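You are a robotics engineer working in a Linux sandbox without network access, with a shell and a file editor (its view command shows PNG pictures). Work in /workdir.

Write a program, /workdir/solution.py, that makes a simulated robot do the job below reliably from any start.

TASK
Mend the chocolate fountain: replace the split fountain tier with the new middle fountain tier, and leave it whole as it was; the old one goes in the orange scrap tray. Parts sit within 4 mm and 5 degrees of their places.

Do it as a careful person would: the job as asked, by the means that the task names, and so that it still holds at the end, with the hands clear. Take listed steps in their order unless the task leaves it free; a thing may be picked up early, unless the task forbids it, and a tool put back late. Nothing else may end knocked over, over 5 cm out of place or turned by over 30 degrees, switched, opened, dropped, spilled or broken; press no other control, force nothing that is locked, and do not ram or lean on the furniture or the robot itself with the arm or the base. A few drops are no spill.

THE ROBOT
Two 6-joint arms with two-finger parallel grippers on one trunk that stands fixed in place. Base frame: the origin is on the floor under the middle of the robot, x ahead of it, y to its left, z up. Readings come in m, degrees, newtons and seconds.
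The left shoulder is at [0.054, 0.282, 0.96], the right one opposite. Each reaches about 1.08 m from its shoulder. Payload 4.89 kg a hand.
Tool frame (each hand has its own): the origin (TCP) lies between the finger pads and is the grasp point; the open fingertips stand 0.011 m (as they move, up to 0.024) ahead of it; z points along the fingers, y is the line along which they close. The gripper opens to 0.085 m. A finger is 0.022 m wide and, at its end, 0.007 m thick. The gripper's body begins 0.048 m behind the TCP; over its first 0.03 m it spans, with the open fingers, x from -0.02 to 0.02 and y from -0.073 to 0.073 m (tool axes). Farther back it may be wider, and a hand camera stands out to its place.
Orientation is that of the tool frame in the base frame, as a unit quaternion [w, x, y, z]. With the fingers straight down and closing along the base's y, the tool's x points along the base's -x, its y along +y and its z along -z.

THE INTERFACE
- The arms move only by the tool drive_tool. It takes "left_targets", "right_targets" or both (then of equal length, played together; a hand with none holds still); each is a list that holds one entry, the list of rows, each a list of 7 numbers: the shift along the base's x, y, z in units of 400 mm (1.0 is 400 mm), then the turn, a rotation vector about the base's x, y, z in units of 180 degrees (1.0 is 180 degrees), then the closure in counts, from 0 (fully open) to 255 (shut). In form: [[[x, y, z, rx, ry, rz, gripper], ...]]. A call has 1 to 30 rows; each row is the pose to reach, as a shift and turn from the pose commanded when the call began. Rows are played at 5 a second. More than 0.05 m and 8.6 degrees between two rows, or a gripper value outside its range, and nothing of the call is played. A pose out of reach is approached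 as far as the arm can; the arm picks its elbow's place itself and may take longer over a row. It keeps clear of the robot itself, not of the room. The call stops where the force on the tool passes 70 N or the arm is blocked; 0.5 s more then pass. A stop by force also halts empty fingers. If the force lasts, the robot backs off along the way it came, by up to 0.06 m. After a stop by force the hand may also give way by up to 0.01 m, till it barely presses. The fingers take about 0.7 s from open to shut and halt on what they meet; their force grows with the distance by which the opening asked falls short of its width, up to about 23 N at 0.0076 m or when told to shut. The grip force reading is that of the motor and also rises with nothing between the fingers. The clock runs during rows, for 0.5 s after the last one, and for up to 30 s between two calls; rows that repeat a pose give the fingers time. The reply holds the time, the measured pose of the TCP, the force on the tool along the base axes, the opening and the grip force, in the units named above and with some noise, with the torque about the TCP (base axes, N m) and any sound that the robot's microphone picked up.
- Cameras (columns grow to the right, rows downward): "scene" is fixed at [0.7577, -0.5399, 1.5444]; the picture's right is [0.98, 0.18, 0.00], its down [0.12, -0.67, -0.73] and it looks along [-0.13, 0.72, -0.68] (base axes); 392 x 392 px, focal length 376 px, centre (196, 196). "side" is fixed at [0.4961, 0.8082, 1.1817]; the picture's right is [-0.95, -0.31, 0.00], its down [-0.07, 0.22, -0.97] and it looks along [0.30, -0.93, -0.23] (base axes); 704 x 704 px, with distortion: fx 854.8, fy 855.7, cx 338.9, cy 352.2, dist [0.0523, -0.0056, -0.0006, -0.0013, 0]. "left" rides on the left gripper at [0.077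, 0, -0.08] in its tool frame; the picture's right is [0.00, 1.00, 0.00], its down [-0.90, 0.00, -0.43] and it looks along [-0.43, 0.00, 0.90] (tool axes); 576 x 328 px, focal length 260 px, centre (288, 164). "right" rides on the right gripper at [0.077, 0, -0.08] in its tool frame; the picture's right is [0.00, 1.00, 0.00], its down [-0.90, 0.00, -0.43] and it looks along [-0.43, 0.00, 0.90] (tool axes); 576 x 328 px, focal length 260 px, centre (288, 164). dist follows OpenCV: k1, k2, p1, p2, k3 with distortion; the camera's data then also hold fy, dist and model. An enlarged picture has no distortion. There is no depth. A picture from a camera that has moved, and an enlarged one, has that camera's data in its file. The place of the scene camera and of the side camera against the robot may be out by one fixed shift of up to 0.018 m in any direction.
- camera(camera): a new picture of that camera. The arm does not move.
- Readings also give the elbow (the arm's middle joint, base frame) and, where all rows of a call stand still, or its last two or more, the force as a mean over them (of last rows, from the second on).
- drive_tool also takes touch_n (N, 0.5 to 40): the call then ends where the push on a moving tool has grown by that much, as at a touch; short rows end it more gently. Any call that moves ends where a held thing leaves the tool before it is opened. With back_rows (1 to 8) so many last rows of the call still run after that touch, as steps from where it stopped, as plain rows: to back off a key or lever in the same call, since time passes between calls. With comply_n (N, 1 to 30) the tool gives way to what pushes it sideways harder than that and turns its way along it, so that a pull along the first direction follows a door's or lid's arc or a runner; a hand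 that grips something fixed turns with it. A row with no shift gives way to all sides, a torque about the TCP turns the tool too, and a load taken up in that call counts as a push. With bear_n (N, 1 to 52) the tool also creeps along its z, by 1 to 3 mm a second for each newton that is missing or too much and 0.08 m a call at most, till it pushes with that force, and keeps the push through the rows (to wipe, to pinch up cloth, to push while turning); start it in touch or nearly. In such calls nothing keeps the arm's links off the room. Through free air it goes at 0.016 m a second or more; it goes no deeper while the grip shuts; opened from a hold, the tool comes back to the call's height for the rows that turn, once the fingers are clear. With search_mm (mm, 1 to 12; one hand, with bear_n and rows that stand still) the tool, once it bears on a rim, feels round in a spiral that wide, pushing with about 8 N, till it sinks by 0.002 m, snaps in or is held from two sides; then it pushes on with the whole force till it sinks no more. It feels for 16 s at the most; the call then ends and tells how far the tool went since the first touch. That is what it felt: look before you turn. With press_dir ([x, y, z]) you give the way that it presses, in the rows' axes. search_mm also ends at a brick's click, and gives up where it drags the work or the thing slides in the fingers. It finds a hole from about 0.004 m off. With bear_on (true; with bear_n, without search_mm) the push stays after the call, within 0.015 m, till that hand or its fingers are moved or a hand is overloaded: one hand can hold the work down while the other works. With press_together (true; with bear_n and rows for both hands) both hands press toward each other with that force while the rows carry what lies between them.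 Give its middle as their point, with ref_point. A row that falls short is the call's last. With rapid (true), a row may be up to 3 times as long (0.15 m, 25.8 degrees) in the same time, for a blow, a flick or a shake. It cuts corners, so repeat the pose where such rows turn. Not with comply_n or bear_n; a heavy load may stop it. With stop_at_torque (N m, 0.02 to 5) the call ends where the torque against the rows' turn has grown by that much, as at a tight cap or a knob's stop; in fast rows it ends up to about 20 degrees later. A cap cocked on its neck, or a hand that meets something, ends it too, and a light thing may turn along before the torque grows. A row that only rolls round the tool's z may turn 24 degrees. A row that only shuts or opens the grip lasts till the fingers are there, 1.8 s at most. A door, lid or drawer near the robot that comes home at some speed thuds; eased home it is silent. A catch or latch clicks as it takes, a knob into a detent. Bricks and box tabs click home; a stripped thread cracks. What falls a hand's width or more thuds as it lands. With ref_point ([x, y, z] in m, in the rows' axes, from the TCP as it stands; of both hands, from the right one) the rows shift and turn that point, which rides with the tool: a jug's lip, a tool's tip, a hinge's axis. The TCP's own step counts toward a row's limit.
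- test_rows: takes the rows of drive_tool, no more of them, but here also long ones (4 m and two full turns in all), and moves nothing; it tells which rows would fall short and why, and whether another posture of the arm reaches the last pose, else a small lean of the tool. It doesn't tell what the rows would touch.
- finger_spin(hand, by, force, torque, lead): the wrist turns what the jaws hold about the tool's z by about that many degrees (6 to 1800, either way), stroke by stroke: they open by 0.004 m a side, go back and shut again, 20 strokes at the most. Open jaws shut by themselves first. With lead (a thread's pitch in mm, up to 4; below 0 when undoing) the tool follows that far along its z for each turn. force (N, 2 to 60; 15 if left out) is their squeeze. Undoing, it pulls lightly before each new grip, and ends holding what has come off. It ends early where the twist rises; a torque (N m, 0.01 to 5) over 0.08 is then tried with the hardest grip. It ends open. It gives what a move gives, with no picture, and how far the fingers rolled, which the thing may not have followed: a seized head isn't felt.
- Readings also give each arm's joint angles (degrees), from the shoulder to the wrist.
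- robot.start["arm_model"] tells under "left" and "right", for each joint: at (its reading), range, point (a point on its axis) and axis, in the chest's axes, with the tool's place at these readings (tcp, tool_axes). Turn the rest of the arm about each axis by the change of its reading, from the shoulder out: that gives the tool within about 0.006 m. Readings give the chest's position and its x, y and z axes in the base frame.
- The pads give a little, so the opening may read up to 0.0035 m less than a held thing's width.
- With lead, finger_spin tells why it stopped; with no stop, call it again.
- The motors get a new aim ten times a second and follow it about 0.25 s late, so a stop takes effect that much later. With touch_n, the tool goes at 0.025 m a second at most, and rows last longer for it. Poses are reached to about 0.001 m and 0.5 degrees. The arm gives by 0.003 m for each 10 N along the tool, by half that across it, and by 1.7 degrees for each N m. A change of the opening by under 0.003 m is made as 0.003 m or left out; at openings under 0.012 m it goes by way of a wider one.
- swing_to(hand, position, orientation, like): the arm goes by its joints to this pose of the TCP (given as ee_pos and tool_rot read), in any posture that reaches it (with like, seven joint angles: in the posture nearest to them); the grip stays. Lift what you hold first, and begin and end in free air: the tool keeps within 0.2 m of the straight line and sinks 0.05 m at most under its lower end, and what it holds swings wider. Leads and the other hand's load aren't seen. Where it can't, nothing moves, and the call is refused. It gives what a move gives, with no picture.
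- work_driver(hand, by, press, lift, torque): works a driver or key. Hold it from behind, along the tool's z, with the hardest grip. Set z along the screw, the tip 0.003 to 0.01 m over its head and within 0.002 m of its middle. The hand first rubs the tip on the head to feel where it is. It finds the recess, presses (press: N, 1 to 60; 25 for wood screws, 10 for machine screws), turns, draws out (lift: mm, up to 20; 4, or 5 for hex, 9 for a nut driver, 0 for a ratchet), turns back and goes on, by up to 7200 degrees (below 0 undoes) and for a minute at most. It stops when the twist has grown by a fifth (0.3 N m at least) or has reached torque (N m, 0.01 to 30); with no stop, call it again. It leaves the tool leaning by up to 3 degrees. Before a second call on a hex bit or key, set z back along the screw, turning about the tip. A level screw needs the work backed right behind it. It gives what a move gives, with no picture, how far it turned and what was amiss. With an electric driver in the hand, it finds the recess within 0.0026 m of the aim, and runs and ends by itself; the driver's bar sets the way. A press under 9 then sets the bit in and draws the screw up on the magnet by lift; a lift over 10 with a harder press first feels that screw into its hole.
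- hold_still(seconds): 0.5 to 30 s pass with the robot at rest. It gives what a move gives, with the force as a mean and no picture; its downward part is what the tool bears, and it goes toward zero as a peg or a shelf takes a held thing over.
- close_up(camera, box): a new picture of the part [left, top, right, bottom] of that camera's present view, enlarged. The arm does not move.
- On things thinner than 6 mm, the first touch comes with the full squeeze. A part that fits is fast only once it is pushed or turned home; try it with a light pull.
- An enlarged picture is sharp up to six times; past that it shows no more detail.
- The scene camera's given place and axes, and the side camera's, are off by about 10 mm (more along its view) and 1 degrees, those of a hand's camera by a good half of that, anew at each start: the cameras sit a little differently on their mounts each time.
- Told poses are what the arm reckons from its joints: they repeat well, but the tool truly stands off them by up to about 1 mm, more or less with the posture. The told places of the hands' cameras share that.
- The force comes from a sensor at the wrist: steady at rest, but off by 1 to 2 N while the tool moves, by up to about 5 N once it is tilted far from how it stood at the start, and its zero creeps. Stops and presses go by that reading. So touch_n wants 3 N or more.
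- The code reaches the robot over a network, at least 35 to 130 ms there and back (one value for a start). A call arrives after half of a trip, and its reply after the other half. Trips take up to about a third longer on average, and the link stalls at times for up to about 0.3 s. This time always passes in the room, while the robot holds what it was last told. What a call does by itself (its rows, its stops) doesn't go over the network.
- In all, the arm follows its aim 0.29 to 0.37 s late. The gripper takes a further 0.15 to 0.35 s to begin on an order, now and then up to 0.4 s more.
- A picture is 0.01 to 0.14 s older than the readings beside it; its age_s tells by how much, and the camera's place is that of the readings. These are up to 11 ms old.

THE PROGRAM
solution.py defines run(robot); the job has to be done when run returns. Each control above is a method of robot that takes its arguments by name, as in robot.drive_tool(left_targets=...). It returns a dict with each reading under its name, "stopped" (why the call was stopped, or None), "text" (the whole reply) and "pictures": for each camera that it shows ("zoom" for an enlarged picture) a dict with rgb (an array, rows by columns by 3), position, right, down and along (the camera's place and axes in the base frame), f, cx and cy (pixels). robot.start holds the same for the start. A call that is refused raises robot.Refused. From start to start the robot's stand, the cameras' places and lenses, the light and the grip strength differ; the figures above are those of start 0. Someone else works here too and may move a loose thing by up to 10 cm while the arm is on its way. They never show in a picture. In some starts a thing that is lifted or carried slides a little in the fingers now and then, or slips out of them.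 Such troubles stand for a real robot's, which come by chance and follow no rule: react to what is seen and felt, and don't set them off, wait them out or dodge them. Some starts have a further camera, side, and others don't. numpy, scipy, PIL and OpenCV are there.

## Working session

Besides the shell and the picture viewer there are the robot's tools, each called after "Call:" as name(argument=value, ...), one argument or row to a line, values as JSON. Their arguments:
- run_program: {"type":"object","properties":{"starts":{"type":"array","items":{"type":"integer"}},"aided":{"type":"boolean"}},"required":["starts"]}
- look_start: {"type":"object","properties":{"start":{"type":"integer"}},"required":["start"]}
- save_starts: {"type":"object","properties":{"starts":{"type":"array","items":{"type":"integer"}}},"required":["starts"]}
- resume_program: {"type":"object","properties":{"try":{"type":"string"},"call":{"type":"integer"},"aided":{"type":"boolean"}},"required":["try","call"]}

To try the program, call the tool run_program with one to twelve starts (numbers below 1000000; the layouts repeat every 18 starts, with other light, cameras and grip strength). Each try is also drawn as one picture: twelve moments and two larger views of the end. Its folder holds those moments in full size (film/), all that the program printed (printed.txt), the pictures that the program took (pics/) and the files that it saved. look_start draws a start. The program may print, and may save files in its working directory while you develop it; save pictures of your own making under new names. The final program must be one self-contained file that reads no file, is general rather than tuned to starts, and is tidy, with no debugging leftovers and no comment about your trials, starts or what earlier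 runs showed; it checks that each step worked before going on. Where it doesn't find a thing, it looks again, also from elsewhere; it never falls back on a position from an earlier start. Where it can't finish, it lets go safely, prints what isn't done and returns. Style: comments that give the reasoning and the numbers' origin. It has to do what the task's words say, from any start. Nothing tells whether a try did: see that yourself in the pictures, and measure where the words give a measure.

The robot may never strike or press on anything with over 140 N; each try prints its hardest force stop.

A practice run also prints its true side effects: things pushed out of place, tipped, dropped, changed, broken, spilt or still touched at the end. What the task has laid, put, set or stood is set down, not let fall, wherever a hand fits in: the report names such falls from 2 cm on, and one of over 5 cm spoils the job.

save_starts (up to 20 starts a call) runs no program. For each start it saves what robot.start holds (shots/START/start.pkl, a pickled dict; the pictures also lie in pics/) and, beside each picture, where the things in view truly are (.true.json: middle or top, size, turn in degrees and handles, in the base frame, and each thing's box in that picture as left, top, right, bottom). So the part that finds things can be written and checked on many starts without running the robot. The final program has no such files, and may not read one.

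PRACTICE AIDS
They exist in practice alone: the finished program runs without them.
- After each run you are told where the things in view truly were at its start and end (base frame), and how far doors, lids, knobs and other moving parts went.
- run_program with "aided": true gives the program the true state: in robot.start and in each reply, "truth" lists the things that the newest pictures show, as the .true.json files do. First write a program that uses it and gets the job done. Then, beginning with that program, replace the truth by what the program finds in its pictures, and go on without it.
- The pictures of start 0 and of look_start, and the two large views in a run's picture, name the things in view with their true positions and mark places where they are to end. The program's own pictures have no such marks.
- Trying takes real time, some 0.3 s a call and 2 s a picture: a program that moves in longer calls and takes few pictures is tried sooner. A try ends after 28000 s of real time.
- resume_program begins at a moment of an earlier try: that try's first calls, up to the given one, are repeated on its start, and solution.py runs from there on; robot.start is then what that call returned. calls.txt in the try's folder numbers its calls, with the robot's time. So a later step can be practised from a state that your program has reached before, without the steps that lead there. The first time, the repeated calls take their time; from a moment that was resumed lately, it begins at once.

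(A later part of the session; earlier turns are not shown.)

```bash
cd /workdir && cat build.sh && wc -l src/* && cat src/a_shapes.py
```

```text
#!/bin/bash
# ./build.sh [extra dev files]; without arguments builds the final program
cd /workdir && cat src/[a-e]_*.py "$@" > solution.py && python3 -m py_compile solution.py && wc -l solution.py
  231 src/a_shapes.py
  341 src/b_vision.py
  178 src/c_arm.py
  585 src/d_job.py
   27 src/y_drop.py
   39 src/y_high.py
   56 src/z_devtail.py
 1457 total
"""Mend the chocolate fountain with one arm and its hand camera.

The crown and the small tier are set aside, the split tier goes in the scrap tray, and the new tier, the small
tier and the crown go back down over the auger, which stays in.  All parts are round, so each is found by fitting
its outline to the edges in a picture.  Every next step is chosen from where the parts were last seen, so a part
that slips or is moved is looked for and taken again.  Lengths are in metres unless a comment says otherwise.
"""
import collections
import contextlib
import copy
import itertools

import cv2
import numpy as np
from scipy.ndimage import maximum_filter1d
from scipy.optimize import least_squares
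from scipy.spatial.transform import Rotation, Slerp

UP = np.array([0.0, 0.0, 1.0])


class Setback(Exception):
    """A step did not work, but may when it is tried afresh."""


class Slip(Setback):
    """The part has left the fingers."""


class DeadEnd(Exception):
    """The job cannot be taken any further."""


# ---------------------------------------------------------------- geometry

def unit(v):
    return v / np.linalg.norm(v, axis=-1, keepdims=True)


def length(v):
    return np.linalg.norm(v, axis=-1)


def flat(v):
    return np.asarray(v) * [1.0, 1.0, 0.0]


def angle(a, b):
    return np.degrees(np.arccos(np.clip(unit(a) @ unit(b), -1.0, 1.0)))


def turn(rotvec):
    return Rotation.from_rotvec(rotvec).as_matrix()


def about(axis, degrees):
    """Rotation about x, y or z (0, 1, 2); an array of angles gives an array of rotations."""
    return turn(np.multiply.outer(np.radians(degrees), np.eye(3)[axis]))


def attitude(tilt, heading=0.0, roll=0.0, bend=0.0):
    """Tool axes with the fingers tilted from straight down toward the heading, then bent to its left and rolled.

    The three turns are those of the wrist's joints.  At no roll the camera is below the fingers.
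    """
    return about(2, heading) @ about(1, 180.0 - tilt) @ about(0, -bend) @ about(2, roll)


def grid(*axes):
    return np.stack(np.meshgrid(*axes, indexing="ij"), axis=-1).reshape(-1, len(axes))


def span(half, step):
    return np.linspace(-half, half, 2 * int(round(half / step)) + 1)


def circle(radius, height, count):
    a = np.linspace(0, 2 * np.pi, count, endpoint=False)
    return np.c_[radius * np.cos(a), radius * np.sin(a), np.full(count, height)]


class Shape:
    """A round part, as (radius, height) points in mm: up its outside, down its inside, its sharp rims, its hollow."""

    FINE, COARSE, BORDER = 0.00025, 0.001, 0.1  # cells of the two tables; the border exceeds any sphere of the hand

    def __init__(self, outside, inside, rims=(), hollow=()):
        self.outside, self.rims = np.array(outside) / 1000.0, np.array(rims) / 1000.0
        self.radius, self.height = self.outside.max(axis=0)
        self.skin = np.vstack([circle(r, z, 12) for r, z in self.outside])
        # For sight it is not hollow, and is worn thinner by one cell, so that a point on it does not hide itself.
        self.solid = cv2.erode(self.fill([*outside, *inside], self.FINE, 2 * self.FINE), np.ones((3, 3), np.uint8)) > 0
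        air = 1 - self.fill([*outside, *inside, *hollow], self.COARSE, self.BORDER)
        self.distances = cv2.distanceTransform(air, cv2.DIST_L2, 5) * self.COARSE

    @staticmethod
    def fill(section, cell, border):
        corners = (np.array(section) / 1000.0 + [0, border]) / cell
        table = np.zeros(np.ceil(corners.max(axis=0)[::-1] + border / cell + 1).astype(int), np.uint8)
        return cv2.fillPoly(table, [np.round(corners).astype(np.int32)], 1)


def tier(rim):
    dome = [(19 + share * (rim - 19), z) for share, z in ((1, 0), (0.8, 11), (0.45, 22), (0, 28))]
    return Shape(dome + [(19, 54)], [(16.7, 54), (15, 52.4), (15, 20), (12, 8), (12, 0)],
                 [(rim, 0), (19, 28), (19, 54), (15, 52.4), (12, 0), (14, 0)],
                 [(14, 0), (19, 8), *[(r - 2, max(z - 1, 0)) for r, z in dome[::-1]]])


# The sizes of this make of fountain, measured in close pictures.  A tier is a dome with a neck on top; the spigot
# under each part sinks 8 mm into the neck below, so the parts follow each other at 46 mm.
SMALL, MIDDLE, LARGE = tier(40), tier(54), tier(68)
CROWN = Shape([(13.2, 0), (14, 1.5), (14, 8), (18.6, 8), (27, 16), (27, 32)],
              [(25.3, 32), (25.3, 17), (12, 9), (12, 0)], [(13.2, 0), (27, 16), (27, 32), (25.3, 32), (12, 9)])
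BASE = Shape([(70, 0), (66, 50), (66, 51), (96, 89), (96, 90)], [(90, 90), (64, 60), (0, 60), (0, 0)],
             [(96, 90), (90, 90)])
AUGER = Shape([(10.5, 0), (10.5, 170), (7, 171), (7, 192)], [(0, 192), (0, 0)])
SEAT = {BASE: 0.0, AUGER: 0.066, LARGE: 0.092, MIDDLE: 0.138, SMALL: 0.184, CROWN: 0.230}  # foot above the mat
AUGER_TOP = SEAT[AUGER] + AUGER.height


class Body:
    """A shape at a place: the middle of its underside, and its axes with z along the part."""

    def __init__(self, shape, foot, rot=np.eye(3)):
        self.shape, self.foot, self.rot = shape, np.array(foot, float), rot
        self.axis = rot[:, 2]
        self.middle, self.extent = self.at(shape.height / 2), np.hypot(shape.radius, shape.height / 2)

    @property
    def skin(self):
        return self.foot + self.shape.skin @ self.rot.T

    @property
    def lowest(self):
        return self.skin[:, 2].min()

    def at(self, height):
        return self.foot + height * self.axis

    def resembles(self, other, shift, degrees):
        """Whether the two lie alike, within that shift and that lean."""
        return length(self.middle - other.middle) < shift and angle(self.axis, other.axis) < degrees

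    def moved(self, shift, lean=(0.0, 0.0)):
        rot = self.rot @ turn([*lean, 0.0])
        return Body(self.shape, self.middle + shift - self.shape.height / 2 * rot[:, 2], rot)

    def carried(self, place, axes):
        """This body, given in a frame with that origin and those axes, as seen from outside that frame."""
        return Body(self.shape, place + axes @ self.foot, axes @ self.rot)

    def seen_from(self, place, axes):
        return self.carried(-axes.T @ place, axes.T)

    def look_up(self, table, cell, border, points):
        local = (points - self.foot) @ self.rot / cell
        row = np.clip(local[..., 2] + border / cell + 0.5, 0, table.shape[0] - 1)
        col = np.minimum(np.hypot(local[..., 0], local[..., 1]) + 0.5, table.shape[1] - 1)
        return table[row.astype(int), col.astype(int)]

    def contains(self, points):
        return self.look_up(self.shape.solid, Shape.FINE, 2 * Shape.FINE, points)

    def distance(self, points):
        return self.look_up(self.shape.distances, Shape.COARSE, Shape.BORDER, points)

    def edges(self, eye, spacing):
        """Points and tangents, in the body's axes, of its rims and of its outline as seen from the eye."""
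        points = [circle(r, z, max(16, int(2 * np.pi * r / spacing))) for r, z in self.shape.rims]
        tangents = [unit(np.cross(UP, rim)) for rim in points]
        ex, ey, ez = (eye - self.foot) @ self.rot
        for (r0, z0), (r1, z1) in zip(self.shape.outside, self.shape.outside[1:]):
            if z1 - z0 < 0.002:
                continue
            # A cone's outline lies where its normal is square to the line of sight.
            cosine = (r0 + (r1 - r0) * (ez - z0) / (z1 - z0)) / max(np.hypot(ex, ey), 1e-6)
            if abs(cosine) > 0.95:
                continue
            count = max(1, int(np.hypot(r1 - r0, z1 - z0) / spacing))
            along = (np.arange(count)[:, None] + 0.5) / count
            for a in np.arctan2(ey, ex) + np.array([1, -1]) * np.arccos(cosine):
                start = np.array([r0 * np.cos(a), r0 * np.sin(a), z0])
                end = np.array([r1 * np.cos(a), r1 * np.sin(a), z1])
                points.append(start + along * (end - start))
                tangents.append(np.tile(unit(end - start), (count, 1)))
        return np.vstack(points), np.vstack(tangents)


class Tray:
    """The square scrap tray: the middle of its underside and its turn in degrees."""

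    HALF, WALL, FLOOR, HEIGHT = 0.075, 0.003, 0.004, 0.028  # measured in close pictures

    def __init__(self, foot, yaw):
        self.foot, self.yaw, self.rot = foot, yaw, about(2, yaw)
        self.middle, self.extent = foot, 1.5 * self.HALF

    def inset(self, points):
        """How far the points lie inside the outer wall, seen from above."""
        return self.HALF - np.abs(((points - self.foot) @ self.rot)[..., :2]).max(axis=-1)

    def distance(self, points):
        above = np.maximum(points[..., 2] - self.foot[2] - self.HEIGHT, 0.0)
        return np.hypot(self.inset(points) - self.WALL / 2, above) - self.WALL / 2

    def contains(self, points):
        return self.distance(points) < 0.0

    def holds(self, body):
        """Whether the body lies within the walls and down on the floor."""
        return self.inset(body.skin).min() > 0.0 and body.lowest < self.foot[2] + self.FLOOR + 0.006


def fountain(foot, rot=np.eye(3)):
    """The whole fountain as it is seen from outside."""
    return [Body(shape, foot + SEAT[shape] * rot[:, 2], rot) for shape in (BASE, LARGE, MIDDLE, SMALL, CROWN)]


def lying(shape, place, tilt, heading):
    """The shape with its middle over the place and its lowest point on it, its top tipped toward the heading."""
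    rot = about(2, heading) @ about(1, tilt)
    foot = place - flat(rot[:, 2]) * shape.height / 2 - UP * (shape.skin @ rot[2]).min()
    return Body(shape, foot, rot)


def every_way(step):
    """Tilts and headings that cover all attitudes of a round part, about a step (degrees) apart."""
    return [(tilt, heading) for tilt in np.linspace(0, 180, round(180 / step) + 1)
            for heading in np.linspace(0, 360, int(360 / step * np.sin(np.radians(tilt))) + 1, endpoint=False)]
```

```bash
cd /workdir && cat src/b_vision.py
```

```text
# ---------------------------------------------------------------- seeing

# A body in its true place matches by 0.55 to 0.95, since some edges are always too faint; a wrong one by under 0.45.
SEEN, CLEAR = 0.5, 0.7


def hidden(eye, points, bodies):
    """Which points have one of the bodies between them and the eye."""
    steps = np.r_[np.arange(0.001, 0.02, 0.001), np.arange(0.02, 0.06, 0.002), np.arange(0.06, 0.3, 0.005)]
    rays = unit(eye - points)
    behind = np.zeros(len(points), bool)
    for body in bodies:
        near = length(np.cross(body.middle - points, rays)) < body.extent
        behind[near] |= np.any(body.contains(points[near, None] + steps[:, None] * rays[near, None]), axis=1)
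    return behind


class View:
    """A picture of the hand camera, with the pose and the opening of that hand."""

    def __init__(self, picture, tcp, tool, opening):
        self.rgb = np.ascontiguousarray(picture["rgb"])
        self.f, self.centre = picture["f"], np.array([picture["cx"], picture["cy"]]) - 0.5
        self.eye = np.array(picture["position"])
        self.axes = Rotation.from_matrix(np.c_[picture["right"], picture["down"], picture["along"]]).as_matrix()
        self.tcp, self.tool, self.opening = tcp, tool, opening
        self.size = np.array(self.rgb.shape[1::-1])
        # In logarithms, contrast does not depend on the light; the 25 counts keep the grain in dark places down.
        self.image = cv2.GaussianBlur(np.log(self.rgb.astype(np.float32) + 25.0), (0, 0), 0.7)
        self.fields, self.heeded = {}, 1

    def remounted(self, mount):
        """This view with the camera corrected by a shift and a rotation vector, both in the camera's axes."""
        view = copy.copy(self)
        view.eye, view.axes = self.eye + self.axes @ mount[:3], self.axes @ turn(mount[3:])
        return view

    def since(self, earlier, bodies):
        """This view for a search of what is new: not in an earlier one from nearly the same pose, nor of the bodies."""
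        pixels = np.dstack(np.meshgrid(*map(np.arange, self.size)))
        rays = np.dstack([(pixels - self.centre) / self.f, np.ones(pixels.shape[:2])]) @ self.axes.T
        before = cv2.remap(earlier.image, earlier.project(self.eye + rays).astype(np.float32), None, cv2.INTER_LINEAR,
                           borderMode=cv2.BORDER_REPLICATE)
        now = self.image - np.median(self.image - before, axis=(0, 1))  # the exposure varies by some 10 %
        excess = np.maximum(now - cv2.dilate(before, None), cv2.erode(before, None) - now).max(axis=2)
        changed = cv2.blur((excess > 0.1).astype(np.float32), (7, 7)) > 0.25  # the grain stays under 0.06
        view = copy.copy(self)
        view.fields, view.heeded = {}, changed.astype(np.uint8)
        for body in bodies:
            cv2.fillConvexPoly(view.heeded, cv2.convexHull(self.project(body.skin).astype(np.int32)), 0)
        return view

    def project(self, points):
        local = (points - self.eye) @ self.axes
        return self.centre + self.f * local[..., :2] / np.maximum(local[..., 2:], 1e-3)

    def covers(self, points):
        pixels = self.project(points)
        return np.all((pixels > 3) & (pixels < self.size - 4), axis=-1)

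    def sample(self, image, points, offset=0.0):
        col, row = np.moveaxis(np.clip(self.project(points) + offset + 0.5, 0, self.size - 1).astype(int), -1, 0)
        return image[row, col]

    def pixel_size(self, point):
        return max((point - self.eye) @ self.axes[:, 2], 0.03) / self.f

    def normals(self, points, tangents):
        along = unit(self.project(points + 1e-4 * tangents) - self.project(points) + 1e-12)
        return along[..., ::-1] * [-1, 1]

    def shows(self, points, bodies=()):
        """Which points are in the picture and behind neither a finger nor one of the bodies."""
        distance = length(points - self.eye)[:, None]
        steps = np.minimum(np.arange(0.05, 0.14, 0.004), distance - 0.002)  # the fingers' range from the camera
        passed = self.eye + (steps / distance)[..., None] * (points - self.eye)[:, None]
        x, y, z = np.moveaxis((passed - self.tcp) @ self.tool, -1, 0)
        beyond = np.abs(y) - self.opening / 2
        pad = (np.abs(x) < 0.013) & (beyond > -0.001) & (beyond < 0.016) & (z < 0.025)
        link = (np.abs(x) < 0.021) & (beyond > -0.008) & (z < -0.022)
        return self.covers(points) & ~np.any(pad | link, axis=1) & ~hidden(self.eye, points, bodies)

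    def visible_edges(self, body, others, pixels_apart=5.0):
        """The points on a body's edges that show: in its axes, as pixels, and their normals in the picture."""
        points, tangents = body.edges(self.eye, pixels_apart * self.pixel_size(body.foot))
        world = body.foot + points @ body.rot.T
        seen = self.shows(world, [body, *others])
        return points[seen], self.project(world[seen]), self.normals(world, tangents @ body.rot.T)[seen]

    def nearest_edges(self, pixels, normals, reach):
        """The offset along each normal to the likeliest edge within reach (pixels), and a weight for it (0 to 1)."""
        offsets = np.arange(-reach - 1.5, reach + 1.51, 0.5)
        across = pixels[:, None] + offsets[:, None] * normals[:, None]
        sideways = normals[:, None, ::-1] * [1, -1]
        profile = sum(cv2.remap(self.image, (across + k * sideways).astype(np.float32), None, cv2.INTER_CUBIC,
                                borderMode=cv2.BORDER_REPLICATE) for k in (-1.5, 0.0, 1.5)) / 3
        slope = np.sqrt(np.mean((profile[:, 2:] - profile[:, :-2]) ** 2, axis=2))
        before, here, after = slope[:, :-2], slope[:, 1:-1], slope[:, 2:]
        place = offsets[2:-2] + 0.25 * (before - after) / np.minimum(before - 2 * here + after, -1e-9)
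        weight = ((here >= before) & (here > after)) * here ** 2 / (here ** 2 + 0.03 ** 2)  # 3 % a pixel is faint
        best = np.arange(len(pixels)), np.argmax(weight * np.exp(-(offsets[2:-2] / reach) ** 2), axis=1)
        return np.clip(place[best], -reach - 1, reach + 1), weight[best]

    def agreement(self, pixels, normals, blur):
        """1 where a clear edge lies square to the normal, -1 where it lies along it, 0 on a plain surface."""
        if blur not in self.fields:
            image = cv2.GaussianBlur(self.image, (0, 0), 0.4 * blur)
            gx, gy = (cv2.Sobel(image, cv2.CV_32F, *order, scale=1 / 8) for order in ((1, 0), (0, 1)))
            xx, yy, xy = (cv2.GaussianBlur(product.mean(axis=2) * self.heeded, (0, 0), 0.7 * blur)
                          for product in (gx * gx, gy * gy, gx * gy))
            # The slope's direction, doubled, so that dark on light and light on dark count the same.
            self.fields[blur] = np.pad((xx - yy + 2j * xy) / (xx + yy + 0.012 ** 2), 1).astype(np.complex64)
        col, row = np.moveaxis(np.clip(pixels + 1.5, 0, self.size + 1).astype(int), -1, 0)
        return (self.fields[blur][row, col] * (normals[..., 0] - 1j * normals[..., 1]) ** 2).real


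def sparseness(pixels):
    """A weight for each point of an outline; a rim seen edge-on would else count one edge of the picture many times."""
    return 1 / np.exp(-(length(pixels[:, None] - pixels) / 3.0) ** 2).sum(axis=1)


def search(view, bodies, shifts, blur):
    """For each shift of the bodies, how well the picture's edges run along theirs (at best 1)."""
    scores = np.zeros(len(shifts))
    # The outline changes slowly with the place, so one serves for all the shifts in a tile of 12.5 cm.
    tiles = np.floor((shifts - shifts.min(axis=0)) / 0.125) @ [1e4, 1e2, 1]
    for tile in np.unique(tiles):
        near = shifts[tiles == tile]
        there = [body.moved(near.mean(axis=0)) for body in bodies]
        points, normals = [], []
        for body in there:
            own, tangents = body.edges(view.eye, max(body.shape.radius / 6, 2 * view.pixel_size(body.foot)))
            world = body.foot + own @ body.rot.T
            seen = ~hidden(view.eye, world, there)
            points.append(world[seen])
            normals.append(view.normals(world, tangents @ body.rot.T)[seen])
        pixels = view.project(np.vstack(points) + (near - near.mean(axis=0))[:, None])
        weights = sparseness(pixels[len(near) // 2])
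        scores[tiles == tile] = view.agreement(pixels, np.vstack(normals), blur) @ weights / weights.sum()
    return scores


def fit(scene, spread, others=(), reaches=(6, 4, 3, 2, 2, 1.5)):
    """The x for which scene(x), views and bodies, has edge on edge; spread tells how far from zero x may be."""
    x, prior = np.zeros(len(spread)), 1 / np.array(spread) ** 2
    for reach in reaches:
        views, bodies = scene(x)
        nudged = [scene(x + step) for step in 1e-5 * np.eye(len(x))]
        rows = []
        for (i, view), (k, body) in itertools.product(enumerate(views), enumerate(bodies)):
            points, pixels, normals = view.visible_edges(body, [*bodies[:k], *bodies[k + 1:], *others])
            if len(points):
                moves = [v[i].project(b[k].foot + points @ b[k].rot.T) - pixels for v, b in nudged]
                rows.append(np.vstack([*view.nearest_edges(pixels, normals, reach),
                                       np.sum(moves * normals, axis=2) / 1e-5]))
        if not rows:
            break
        offset, weight, *slopes = np.hstack(rows)
        slopes, change = np.array(slopes), np.zeros(len(x))
        for scale in reach * np.array([1.0, 0.5, 0.3, 0.2]):  # edges that don't agree count less in each round
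            trusted = slopes * 5 * weight / reach ** 2 / (1 + ((offset - change @ slopes) / scale) ** 2) ** 2
            change = np.linalg.solve(trusted @ slopes.T + np.diag(prior), trusted @ offset - prior * x)
        x += change
    return x


def match(view, body, others=()):
    """The share of the body's visible edges that the picture bears out within about a pixel."""
    points, pixels, normals = view.visible_edges(body, others)
    if len(points) < 12:
        return 0.0
    offset, weight = view.nearest_edges(pixels, normals, 1.5)
    borne = weight * np.exp(-(offset / 1.2) ** 2) * (view.agreement(pixels, normals, 1.0) > 0.1)
    # A few edges fit almost anywhere, so a body that is more than half hidden counts for less.
    own = body.foot + body.edges(view.eye, 5 * view.pixel_size(body.foot))[0] @ body.rot.T
    weights, whole = sparseness(pixels), sparseness(view.project(own[~hidden(view.eye, own, [body])])).sum()
    return float(borne @ weights / max(weights.sum(), 0.5 * whole))


def likeliest(view, guesses, shifts, step, count, apart=0.0):
    """The best placed copies of the guesses among the shifts, which are a step apart.

    They differ in place or in attitude; if apart is given, their places are at least that far from each other.
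    """
    blur = np.clip(np.round(step / view.pixel_size(guesses[0].middle + shifts.mean(axis=0))) / 2, 1.2, 4.0)
    scores = np.array([search(view, [guess], shifts, blur) for guess in guesses])
    found = []
    for _ in range(count):
        guess, shift = np.unravel_index(scores.argmax(), scores.shape)
        found.append(guesses[guess].moved(shifts[shift]))
        alike = [apart > 0 or angle(other.axis, found[-1].axis) < 25 for other in guesses]
        scores[np.ix_(alike, length(shifts - shifts[shift]) < max(apart, 2.5 * step))] = -1.0
    return found


def settle(view, starts, others=(), shift=0.01, lean=0.1):
    """Fit a body from each start; gives the best match and its body."""
    fitted = []
    for start in starts:
        x = fit(lambda x: ([view], [start.moved(x[:3], x[3:])]), [shift] * 3 + [lean] * 2, others)
        body = start.moved(x[:3], x[3:])
        fitted.append((match(view, body, others), body))
    return max(fitted, key=lambda pair: pair[0])


def track(view, body, others=()):
    """The match and the body as the view shows it, within 1 cm and 10 degrees of where it was thought to be."""
    near = grid(*[span(0.01, 0.002)] * 3)
    score, best = settle(view, [body, *likeliest(view, [body], near, 0.002, 1)], others)
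    if score < CLEAR:
        leaning = [body.moved(0.0, lean) for lean in np.radians(grid(span(8, 4), span(8, 4)))]
        score, best = settle(view, [best, *likeliest(view, leaning, near, 0.002, 3)], others)
    return score, best


def trace(view, body, others=()):
    """As track, but anywhere within 12 cm on the same level."""
    starts = likeliest(view, [body], grid(span(0.12, 0.003), span(0.12, 0.003), [0.0]), 0.003, 4)
    return track(view, settle(view, starts, others)[1], others)


def locate(view, body, others=()):
    """As track, but in any attitude, resting at about the body's level within 6 cm of its place."""
    guesses = [lying(body.shape, flat(body.middle) + body.lowest * UP, *way) for way in every_way(15)]
    starts = likeliest(view, guesses, grid(span(0.06, 0.004), span(0.06, 0.004), span(0.008, 0.008)), 0.004, 8)
    return track(view, settle(view, [body, *starts], others)[1], others)


def in_fingers(view, body, others=()):
    """As track, but for a held part, which may have slid along the pads and swung about them."""
    held = body.seen_from(view.tcp, view.tool)
    swung = [held.carried(view.tcp, view.tool @ rot) for rot in about(1, span(60, 6))]
    starts = likeliest(view, swung, grid(span(0.024, 0.002), [0.0], span(0.024, 0.002)) @ view.tool.T, 0.002, 3)
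    return track(view, settle(view, starts, others)[1], others)


def pursue(view, body, others, wider):
    """Track the body and, while the match is not clear, try the wider searches."""
    score, seen = track(view, body, others)
    for find in wider:
        if score < CLEAR:
            better, other = find(view, body, others)
            if better > score + 0.05:  # among so many poses, some always fit a little better by chance
                score, seen = better, other
    return score, seen


def spot_fountain(view):
    """The rough foot of the fountain, anywhere in reach on a table of any usual height; None if it isn't seen."""
    red, green, blue = np.moveaxis(view.rgb.astype(float), 2, 0)
    reddish = (red > 2.0 * green) & (red > 1.8 * blue) & (green < blue + 0.15 * red) & (red > 40)
    feet = grid(np.arange(0.5, 1.1, 0.005), np.arange(-0.7, 0.7, 0.005), np.arange(0.6, 0.95, 0.02))
    fronts = feet + BASE.outside[0, 0] * unit(flat(view.eye - feet))  # where the red base would show under the bowl
    feet = feet[view.covers(fronts) & (view.sample(cv2.dilate(reddish.astype(np.uint8), np.ones((15, 27))), fronts) > 0)]
    if len(feet) == 0:
        return None
    scores = search(view, fountain(np.zeros(3)), feet, 1.5)
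    if scores.max() < 0.5:  # the fountain gives about 0.75, other things up to 0.4
        return None
    foot = feet[scores.argmax()]
    return foot + fit(lambda x: ([view], fountain(foot + x)), [0.02] * 3, reaches=(3, 3, 2, 2, 1.5))


def measure_fountain(view, foot):
    """The fountain's middle tier in the axes of a camera that may be off its told place."""
    # Such a camera sees the fountain shifted, mostly across the picture, and leaning a little.
    feet = foot + grid(span(0.04, 0.002), span(0.04, 0.002), span(0.012, 0.012)) @ view.axes.T
    start = feet[search(view, fountain(np.zeros(3)), feet, 2.5).argmax()] + UP * SEAT[MIDDLE]

    def scene(x):
        rot = turn([*x[3:], 0.0])
        return [view], fountain(start + x[:3] - SEAT[MIDDLE] * rot[:, 2], rot)

    bodies = scene(fit(scene, [0.02] * 5, reaches=(8, 6, 4, 3, 2, 2, 1.5)))[1]
    return bodies[2].seen_from(view.eye, view.axes)


def calibrate(views, foot):
    """The correction of the camera's mount, and the fountain's foot, on which views from all round agree."""
    measured = [measure_fountain(view, foot) for view in views]
    spread = np.array([0.006] * 3 + [0.012] * 3 + [0.05] * 3)  # the hand cameras are off by 6 mm and 0.7 degrees

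    def scene(x):
        return [view.remounted(x[:6]) for view in views], fountain(foot + x[6:])

    def misfit(x):
        errors = [x / spread]
        for view, body in zip(scene(x)[0], measured):
            body = body.carried(view.eye, view.axes)  # one view is good to 0.5 mm and 0.1 degrees
            errors += [(body.foot - foot - x[6:] - UP * SEAT[MIDDLE]) / 0.0005, (body.axis - UP) / 0.002]
        return np.concatenate(errors)

    rough = least_squares(misfit, np.zeros(9), x_scale=0.01).x
    x = rough + fit(lambda x: scene(rough + x), spread, reaches=(3, 2, 2, 1.5))
    return x[:6], foot + x[6:]


def find_tray(view, places, yaws):
    """The tray whose outline best parts orange from other colours, and that contrast."""
    red, green, blue = np.moveaxis(view.image, 2, 0)
    orange = np.minimum(red - green, green - blue)  # about 0.5 on the tray, 0.15 on wood, 0 on red or grey
    along = span(0.9 * Tray.HALF, 0.012)
    wall = np.c_[np.full_like(along, Tray.HALF), along, np.zeros_like(along)]
    scores = np.zeros((len(yaws), len(places)))
    for row, yaw in zip(scores, yaws):
        for rot in about(2, yaw + np.arange(0, 360, 90)):
            # The outline is the foot of a wall that faces the camera, and the rim of any other.
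            facing = (view.eye - places) @ rot[:, 0] > Tray.HALF
            outline = (places + np.outer(~facing, UP * Tray.HEIGHT))[:, None] + wall @ rot.T
            outward = 2.5 * view.normals(outline[:, len(wall) // 2, None], rot[:, 1])  # in pixels
            contrast = view.sample(orange, outline, -outward) - view.sample(orange, outline, outward)
            row += (contrast * view.covers(outline)).mean(axis=1) / 4
    yaw, place = np.unravel_index(scores.argmax(), scores.shape)
    return scores.max(), Tray(places[place], yaws[yaw])


def stain(view, body, others=()):
    """How much browner a middle tier is round its neck than lower down; the split one is stained there."""
    warmth = view.image[..., 0] - view.image[..., 2]
    tints = []
    for radius, height in ((0.027, 0.0255), (0.043, 0.015)):  # just above the dome, in and outside the stain
        ring = body.foot + circle(radius, height, 48) @ body.rot.T
        ring = ring[view.shows(ring, [body, *others])]
        if len(ring) < 6:
            return None
        tints.append(np.percentile(view.sample(warmth, ring), 25))  # the steel mirrors red things here and there
    return tints[0] - tints[1]


def mat_room(view, foot, places):
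    """For a grid of places on the mat's level, how far the plain mat reaches round each."""
    colours = view.sample(cv2.GaussianBlur(view.image, (0, 0), 1.0), places)
    beside = view.shows(foot + circle(0.15, 0.0, 60), fountain(foot))
    mat = np.median(view.sample(view.image, foot + circle(0.15, 0.0, 60)[beside]), axis=0)
    offset = colours - mat
    # Shade changes the brightness by up to a half, but hardly the hue.
    plain = view.covers(places) & (np.ptp(offset, axis=-1) < 0.13) & (np.abs(offset.mean(axis=-1)) < 0.4)
    cell = length(places[0, 1] - places[0, 0])
    return cv2.distanceTransform(np.pad(plain, 1).astype(np.uint8), cv2.DIST_L2, 5)[1:-1, 1:-1] * cell
```

```bash
cd /workdir && cat src/c_arm.py
```

```text
# ---------------------------------------------------------------- the arm

OPEN = 0.085  # the gripper's full opening
ROW_SHIFT, ROW_TURN = 0.045, 8.0  # just inside the limits of a row, 0.05 m and 8.6 degrees
SPARE = 0.012  # of the arm's reach is never used, since the elbow does not quite straighten

# The places of the two wrist joints, the reach to spare, and the angles (degrees) of which attitude() makes the pose.
Posture = collections.namedtuple("Posture", "joints spare tilt heading roll bend")
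# A way to hold a part: the opening that the fingers come and go with, that on the part, and the part in tool axes.
Hold = collections.namedtuple("Hold", "spread width body")


def hand_spheres(opening):
    """Spheres (x, y, z, radius) in the tool frame that cover the fingers, the gripper, its camera and the flange."""
    tip = 0.0245 - 0.0135 * ((opening - 0.02) / 0.065) ** 2  # the tips run on an arc, 11 to 24 mm ahead of the TCP
    half = opening / 2
    quarter = [(0.007, half + 0.0035, tip - 0.004, 0.005), (0.006, half + 0.006, tip - 0.018, 0.007),
               (0.0, half + 0.012, tip - 0.036, 0.014), (0.0, half + 0.012, -0.05, 0.02), (0.0, 0.025, -0.068, 0.022)]
    fingers = [np.multiply(sphere, (x, y, 1, 1)) for sphere in quarter for x in (1, -1) for y in (1, -1)]
    camera = [(0.077, 0.015, -0.09, 0.022), (0.077, -0.015, -0.09, 0.022), (0.048, 0.0, -0.1, 0.022)]
    stem = [(0.0, 0.0, z, radius) for z, radius in ((-0.115, 0.042), (-0.155, 0.045), (-0.2, 0.05), (-0.242, 0.058))]
    return np.unique(np.vstack([fingers, camera, stem]), axis=0)


def gap(points, obstacles, floor):
    """The distance from each point to the nearest obstacle, or down to the floor level."""
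    return np.min([points[..., 2] - floor, *(obstacle.distance(points) for obstacle in obstacles)], axis=0)


def transform(points, places, attitudes):
    return places[..., None, :] + points @ np.swapaxes(attitudes, -1, -2)


def aim(body, held, tool):
    """The tool pose, turned least from the given attitude, at which the held part coincides with the body."""
    tool = Rotation.align_vectors(body.axis, tool @ held.axis)[0].as_matrix() @ tool
    return body.foot - tool @ held.foot, tool


class Arm:
    """One arm: its last reading, the part that it holds (in tool axes) and how its camera truly sits."""

    def __init__(self, robot, side):
        self.robot, self.side = robot, side
        self.closure, self.held, self.mount = 0, None, np.zeros(6)
        self.width = self.spread = OPEN  # the opening on the held part, and the one that lets it go
        self.read(robot.start)
        camera = robot.start["pictures"][side]
        self.eye, self.gaze = (camera["position"] - self.tcp) @ self.tool, np.array(camera["along"]) @ self.tool
        # The links' sizes: the arm swings in an upright plane about its root, and the wrist stands off that plane.
        model = robot.start["arm_model"][side]
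        root, shoulder, _, elbow, first, second, _ = np.array(model["point"])
        across, fingers = np.array(model["axis"][1]), np.array(model["tool_axes"][2])
        self.root = robot.start["chest position"] + root @ np.array(robot.start["chest axes"])
        self.hand_length = (model["tcp"] - second) @ fingers
        wrist = model["tcp"] - self.hand_length * fingers
        self.standoff, self.links = (wrist - root) @ across, (length(second - wrist), (first - second) @ across)
        self.span = sum(length(np.cross(link, across)) for link in (elbow - shoulder, first - elbow))

    def read(self, reply):
        w, x, y, z = reply[self.side + "_tool_rot"]
        self.tcp, self.tool = np.array(reply[self.side + "_ee_pos"]), Rotation.from_quat([x, y, z, w]).as_matrix()
        self.opening = reply[self.side + "_width"]
        # On a thin rim the opening tells nothing, but the robot reports the loss as well.
        if self.held is not None and (self.opening < self.width - 0.005 or "left the tool" in str(reply["stopped"])):
            self.held = None
            raise Slip("it slipped out of the fingers")

    @property
    def hold(self):
        return Hold(self.spread, self.width, self.held)

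    @property
    def load(self):
        """The held part in the base frame."""
        return self.held.carried(self.tcp, self.tool)

    def heading(self, point):
        """The heading (degrees) in which the arm's plane lies when its wrist is at the point."""
        away = flat(point - self.root)
        return np.degrees(np.arctan2(away[..., 1], away[..., 0])
                          - np.arcsin(np.clip(self.standoff / length(away), -1.0, 1.0)))

    def posture(self, places, attitudes):
        """How the arm stands at the tool poses."""
        fingers = np.broadcast_to(attitudes[..., 2], places.shape)
        wrist = places - self.hand_length * fingers
        heading = self.heading(wrist)
        ahead, across, _ = np.moveaxis(about(2, heading.ravel()), -1, 0).reshape(3, *wrist.shape)
        link = unit(np.cross(across, fingers) + 1e-9)
        second = wrist + self.links[0] * link
        tilt = np.arctan2(np.vecdot(ahead, fingers), -fingers[..., 2])
        roll = np.arctan2(-np.vecdot(link, attitudes[..., 1]), np.vecdot(link, attitudes[..., 0]))
        bend = np.arcsin(np.clip(np.vecdot(across, fingers), -1.0, 1.0))
        return Posture(np.stack([second, second + self.links[1] * across], axis=-2),
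                       self.span - length(np.cross(second - self.root, across)),
                       np.degrees(tilt), heading, np.degrees(roll), np.degrees(bend))

    def within_reach(self, places, attitudes):
        """The places, drawn in toward the arm's root where the arm would be at full stretch."""
        lacking = np.maximum(SPARE - self.posture(places, attitudes).spare, 0.0)
        return places + 1.2 * lacking[..., None] * unit(flat(self.root - places))  # the arm slopes by up to 30 degrees

    def clearance(self, places, attitudes, opening, obstacles, floor):
        """For tool poses, how near the hand or the wrist comes to an obstacle or to the floor level."""
        spheres = hand_spheres(opening)
        hand = gap(transform(spheres[:, :3], places, attitudes), obstacles, floor) - spheres[:, 3]
        # The wrist's middle joint is 6 cm in radius; the forearm's end reaches 8 cm beyond the joint that it carries.
        wrist = gap(self.posture(places, attitudes).joints, obstacles, floor) - [0.06, 0.088]
        return np.minimum(hand.min(axis=-1), wrist.min(axis=-1))

    def play(self, places, attitudes, **options):
        """Pass through the poses; True if a touch, a force or the arm's limits ended that early."""
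        place, tool = self.tcp, self.tool
        for first in range(0, len(places), 20):  # twenty rows turn by less than half a turn
            if length(self.tcp - place) > 0.005:
                return True
            shifts = (places[first:first + 20] - place) / 0.4
            turns = Rotation.from_matrix(attitudes[first:first + 20] @ tool.T).as_rotvec() / np.pi
            rows = np.c_[shifts, turns, np.full(len(shifts), self.closure)].tolist()
            # The last row comes twice, so that the arm is at rest when it is read and when it takes a picture.
            reply = self.robot.drive_tool(**{self.side + "_targets": [rows + rows[-1:]]}, **options)
            self.read(reply)
            if reply["stopped"]:
                return True
            place, tool = places[first + len(rows) - 1], attitudes[first + len(rows) - 1]
        return False

    def turning(self, place, tool, shares):
        """Attitudes at those shares of the way to a pose; the wrist's joints turn evenly, and so stay in range."""
        start, end = (np.array(self.posture(*pose)[2:]) for pose in ((self.tcp, self.tool), (place, tool)))
        return attitude(*(start + np.outer(shares, end - start)).T)

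    def follow(self, places, attitudes, step=ROW_SHIFT, **options):
        """Follow a path from the present pose in even rows; True if a touch or a force ended that early."""
        places = np.vstack([self.tcp, places])
        turns = Rotation.from_matrix(np.concatenate([self.tool[None], attitudes]))
        between = (turns[1:] * turns[:-1].inv()).as_rotvec()
        rows = length(np.diff(places, axis=0)) / step, np.degrees(length(between)) / ROW_TURN
        passed = np.r_[0.0, np.cumsum(np.maximum(*rows) + 1e-9)]
        marks = np.linspace(0.0, passed[-1], int(np.ceil(passed[-1])) + 1)[1:]
        return self.play(np.stack([np.interp(marks, passed, column) for column in places.T], axis=1),
                         Slerp(passed, turns)(marks).as_matrix(), **options)

    def go(self, place, attitude=None):
        """Straight to a pose through free air."""
        self.follow([place], [self.tool if attitude is None else attitude])
        self.check_arrival(place)

    def check_arrival(self, place):
        if length(self.tcp - place) > 0.005:
            raise Setback("the arm did not get where it was sent")

    def feel(self, places, tool, force):
        """Slowly through the places; True if the hand touched something with that force (N) on the way."""
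        return self.follow(places, [tool] * len(places), step=0.005, touch_n=force)

    def set_opening(self, opening):
        self.closure = int(round(255 * (1 - max(opening, 0.0) / OPEN)))
        self.play(self.tcp[None], self.tool[None])

    def let_go(self):
        self.held = None
        self.set_opening(self.spread)

    def view(self, reply, name):
        return View(reply["pictures"][name], self.tcp, self.tool, self.opening).remounted(self.mount)

    def look(self):
        return self.view(self.robot.camera(camera=self.side), self.side)

    def look_closer(self, view, point, half):
        """An enlarged picture of what lies within half of the point, in the hand's present view."""
        middle, half = np.clip(view.project(point), 0, view.size), half / view.pixel_size(point)
        box = np.r_[np.maximum(middle - half, 0), np.minimum(middle + half, view.size)]
        return self.view(self.robot.close_up(camera=self.side, box=[int(edge) for edge in box]), "zoom")
```

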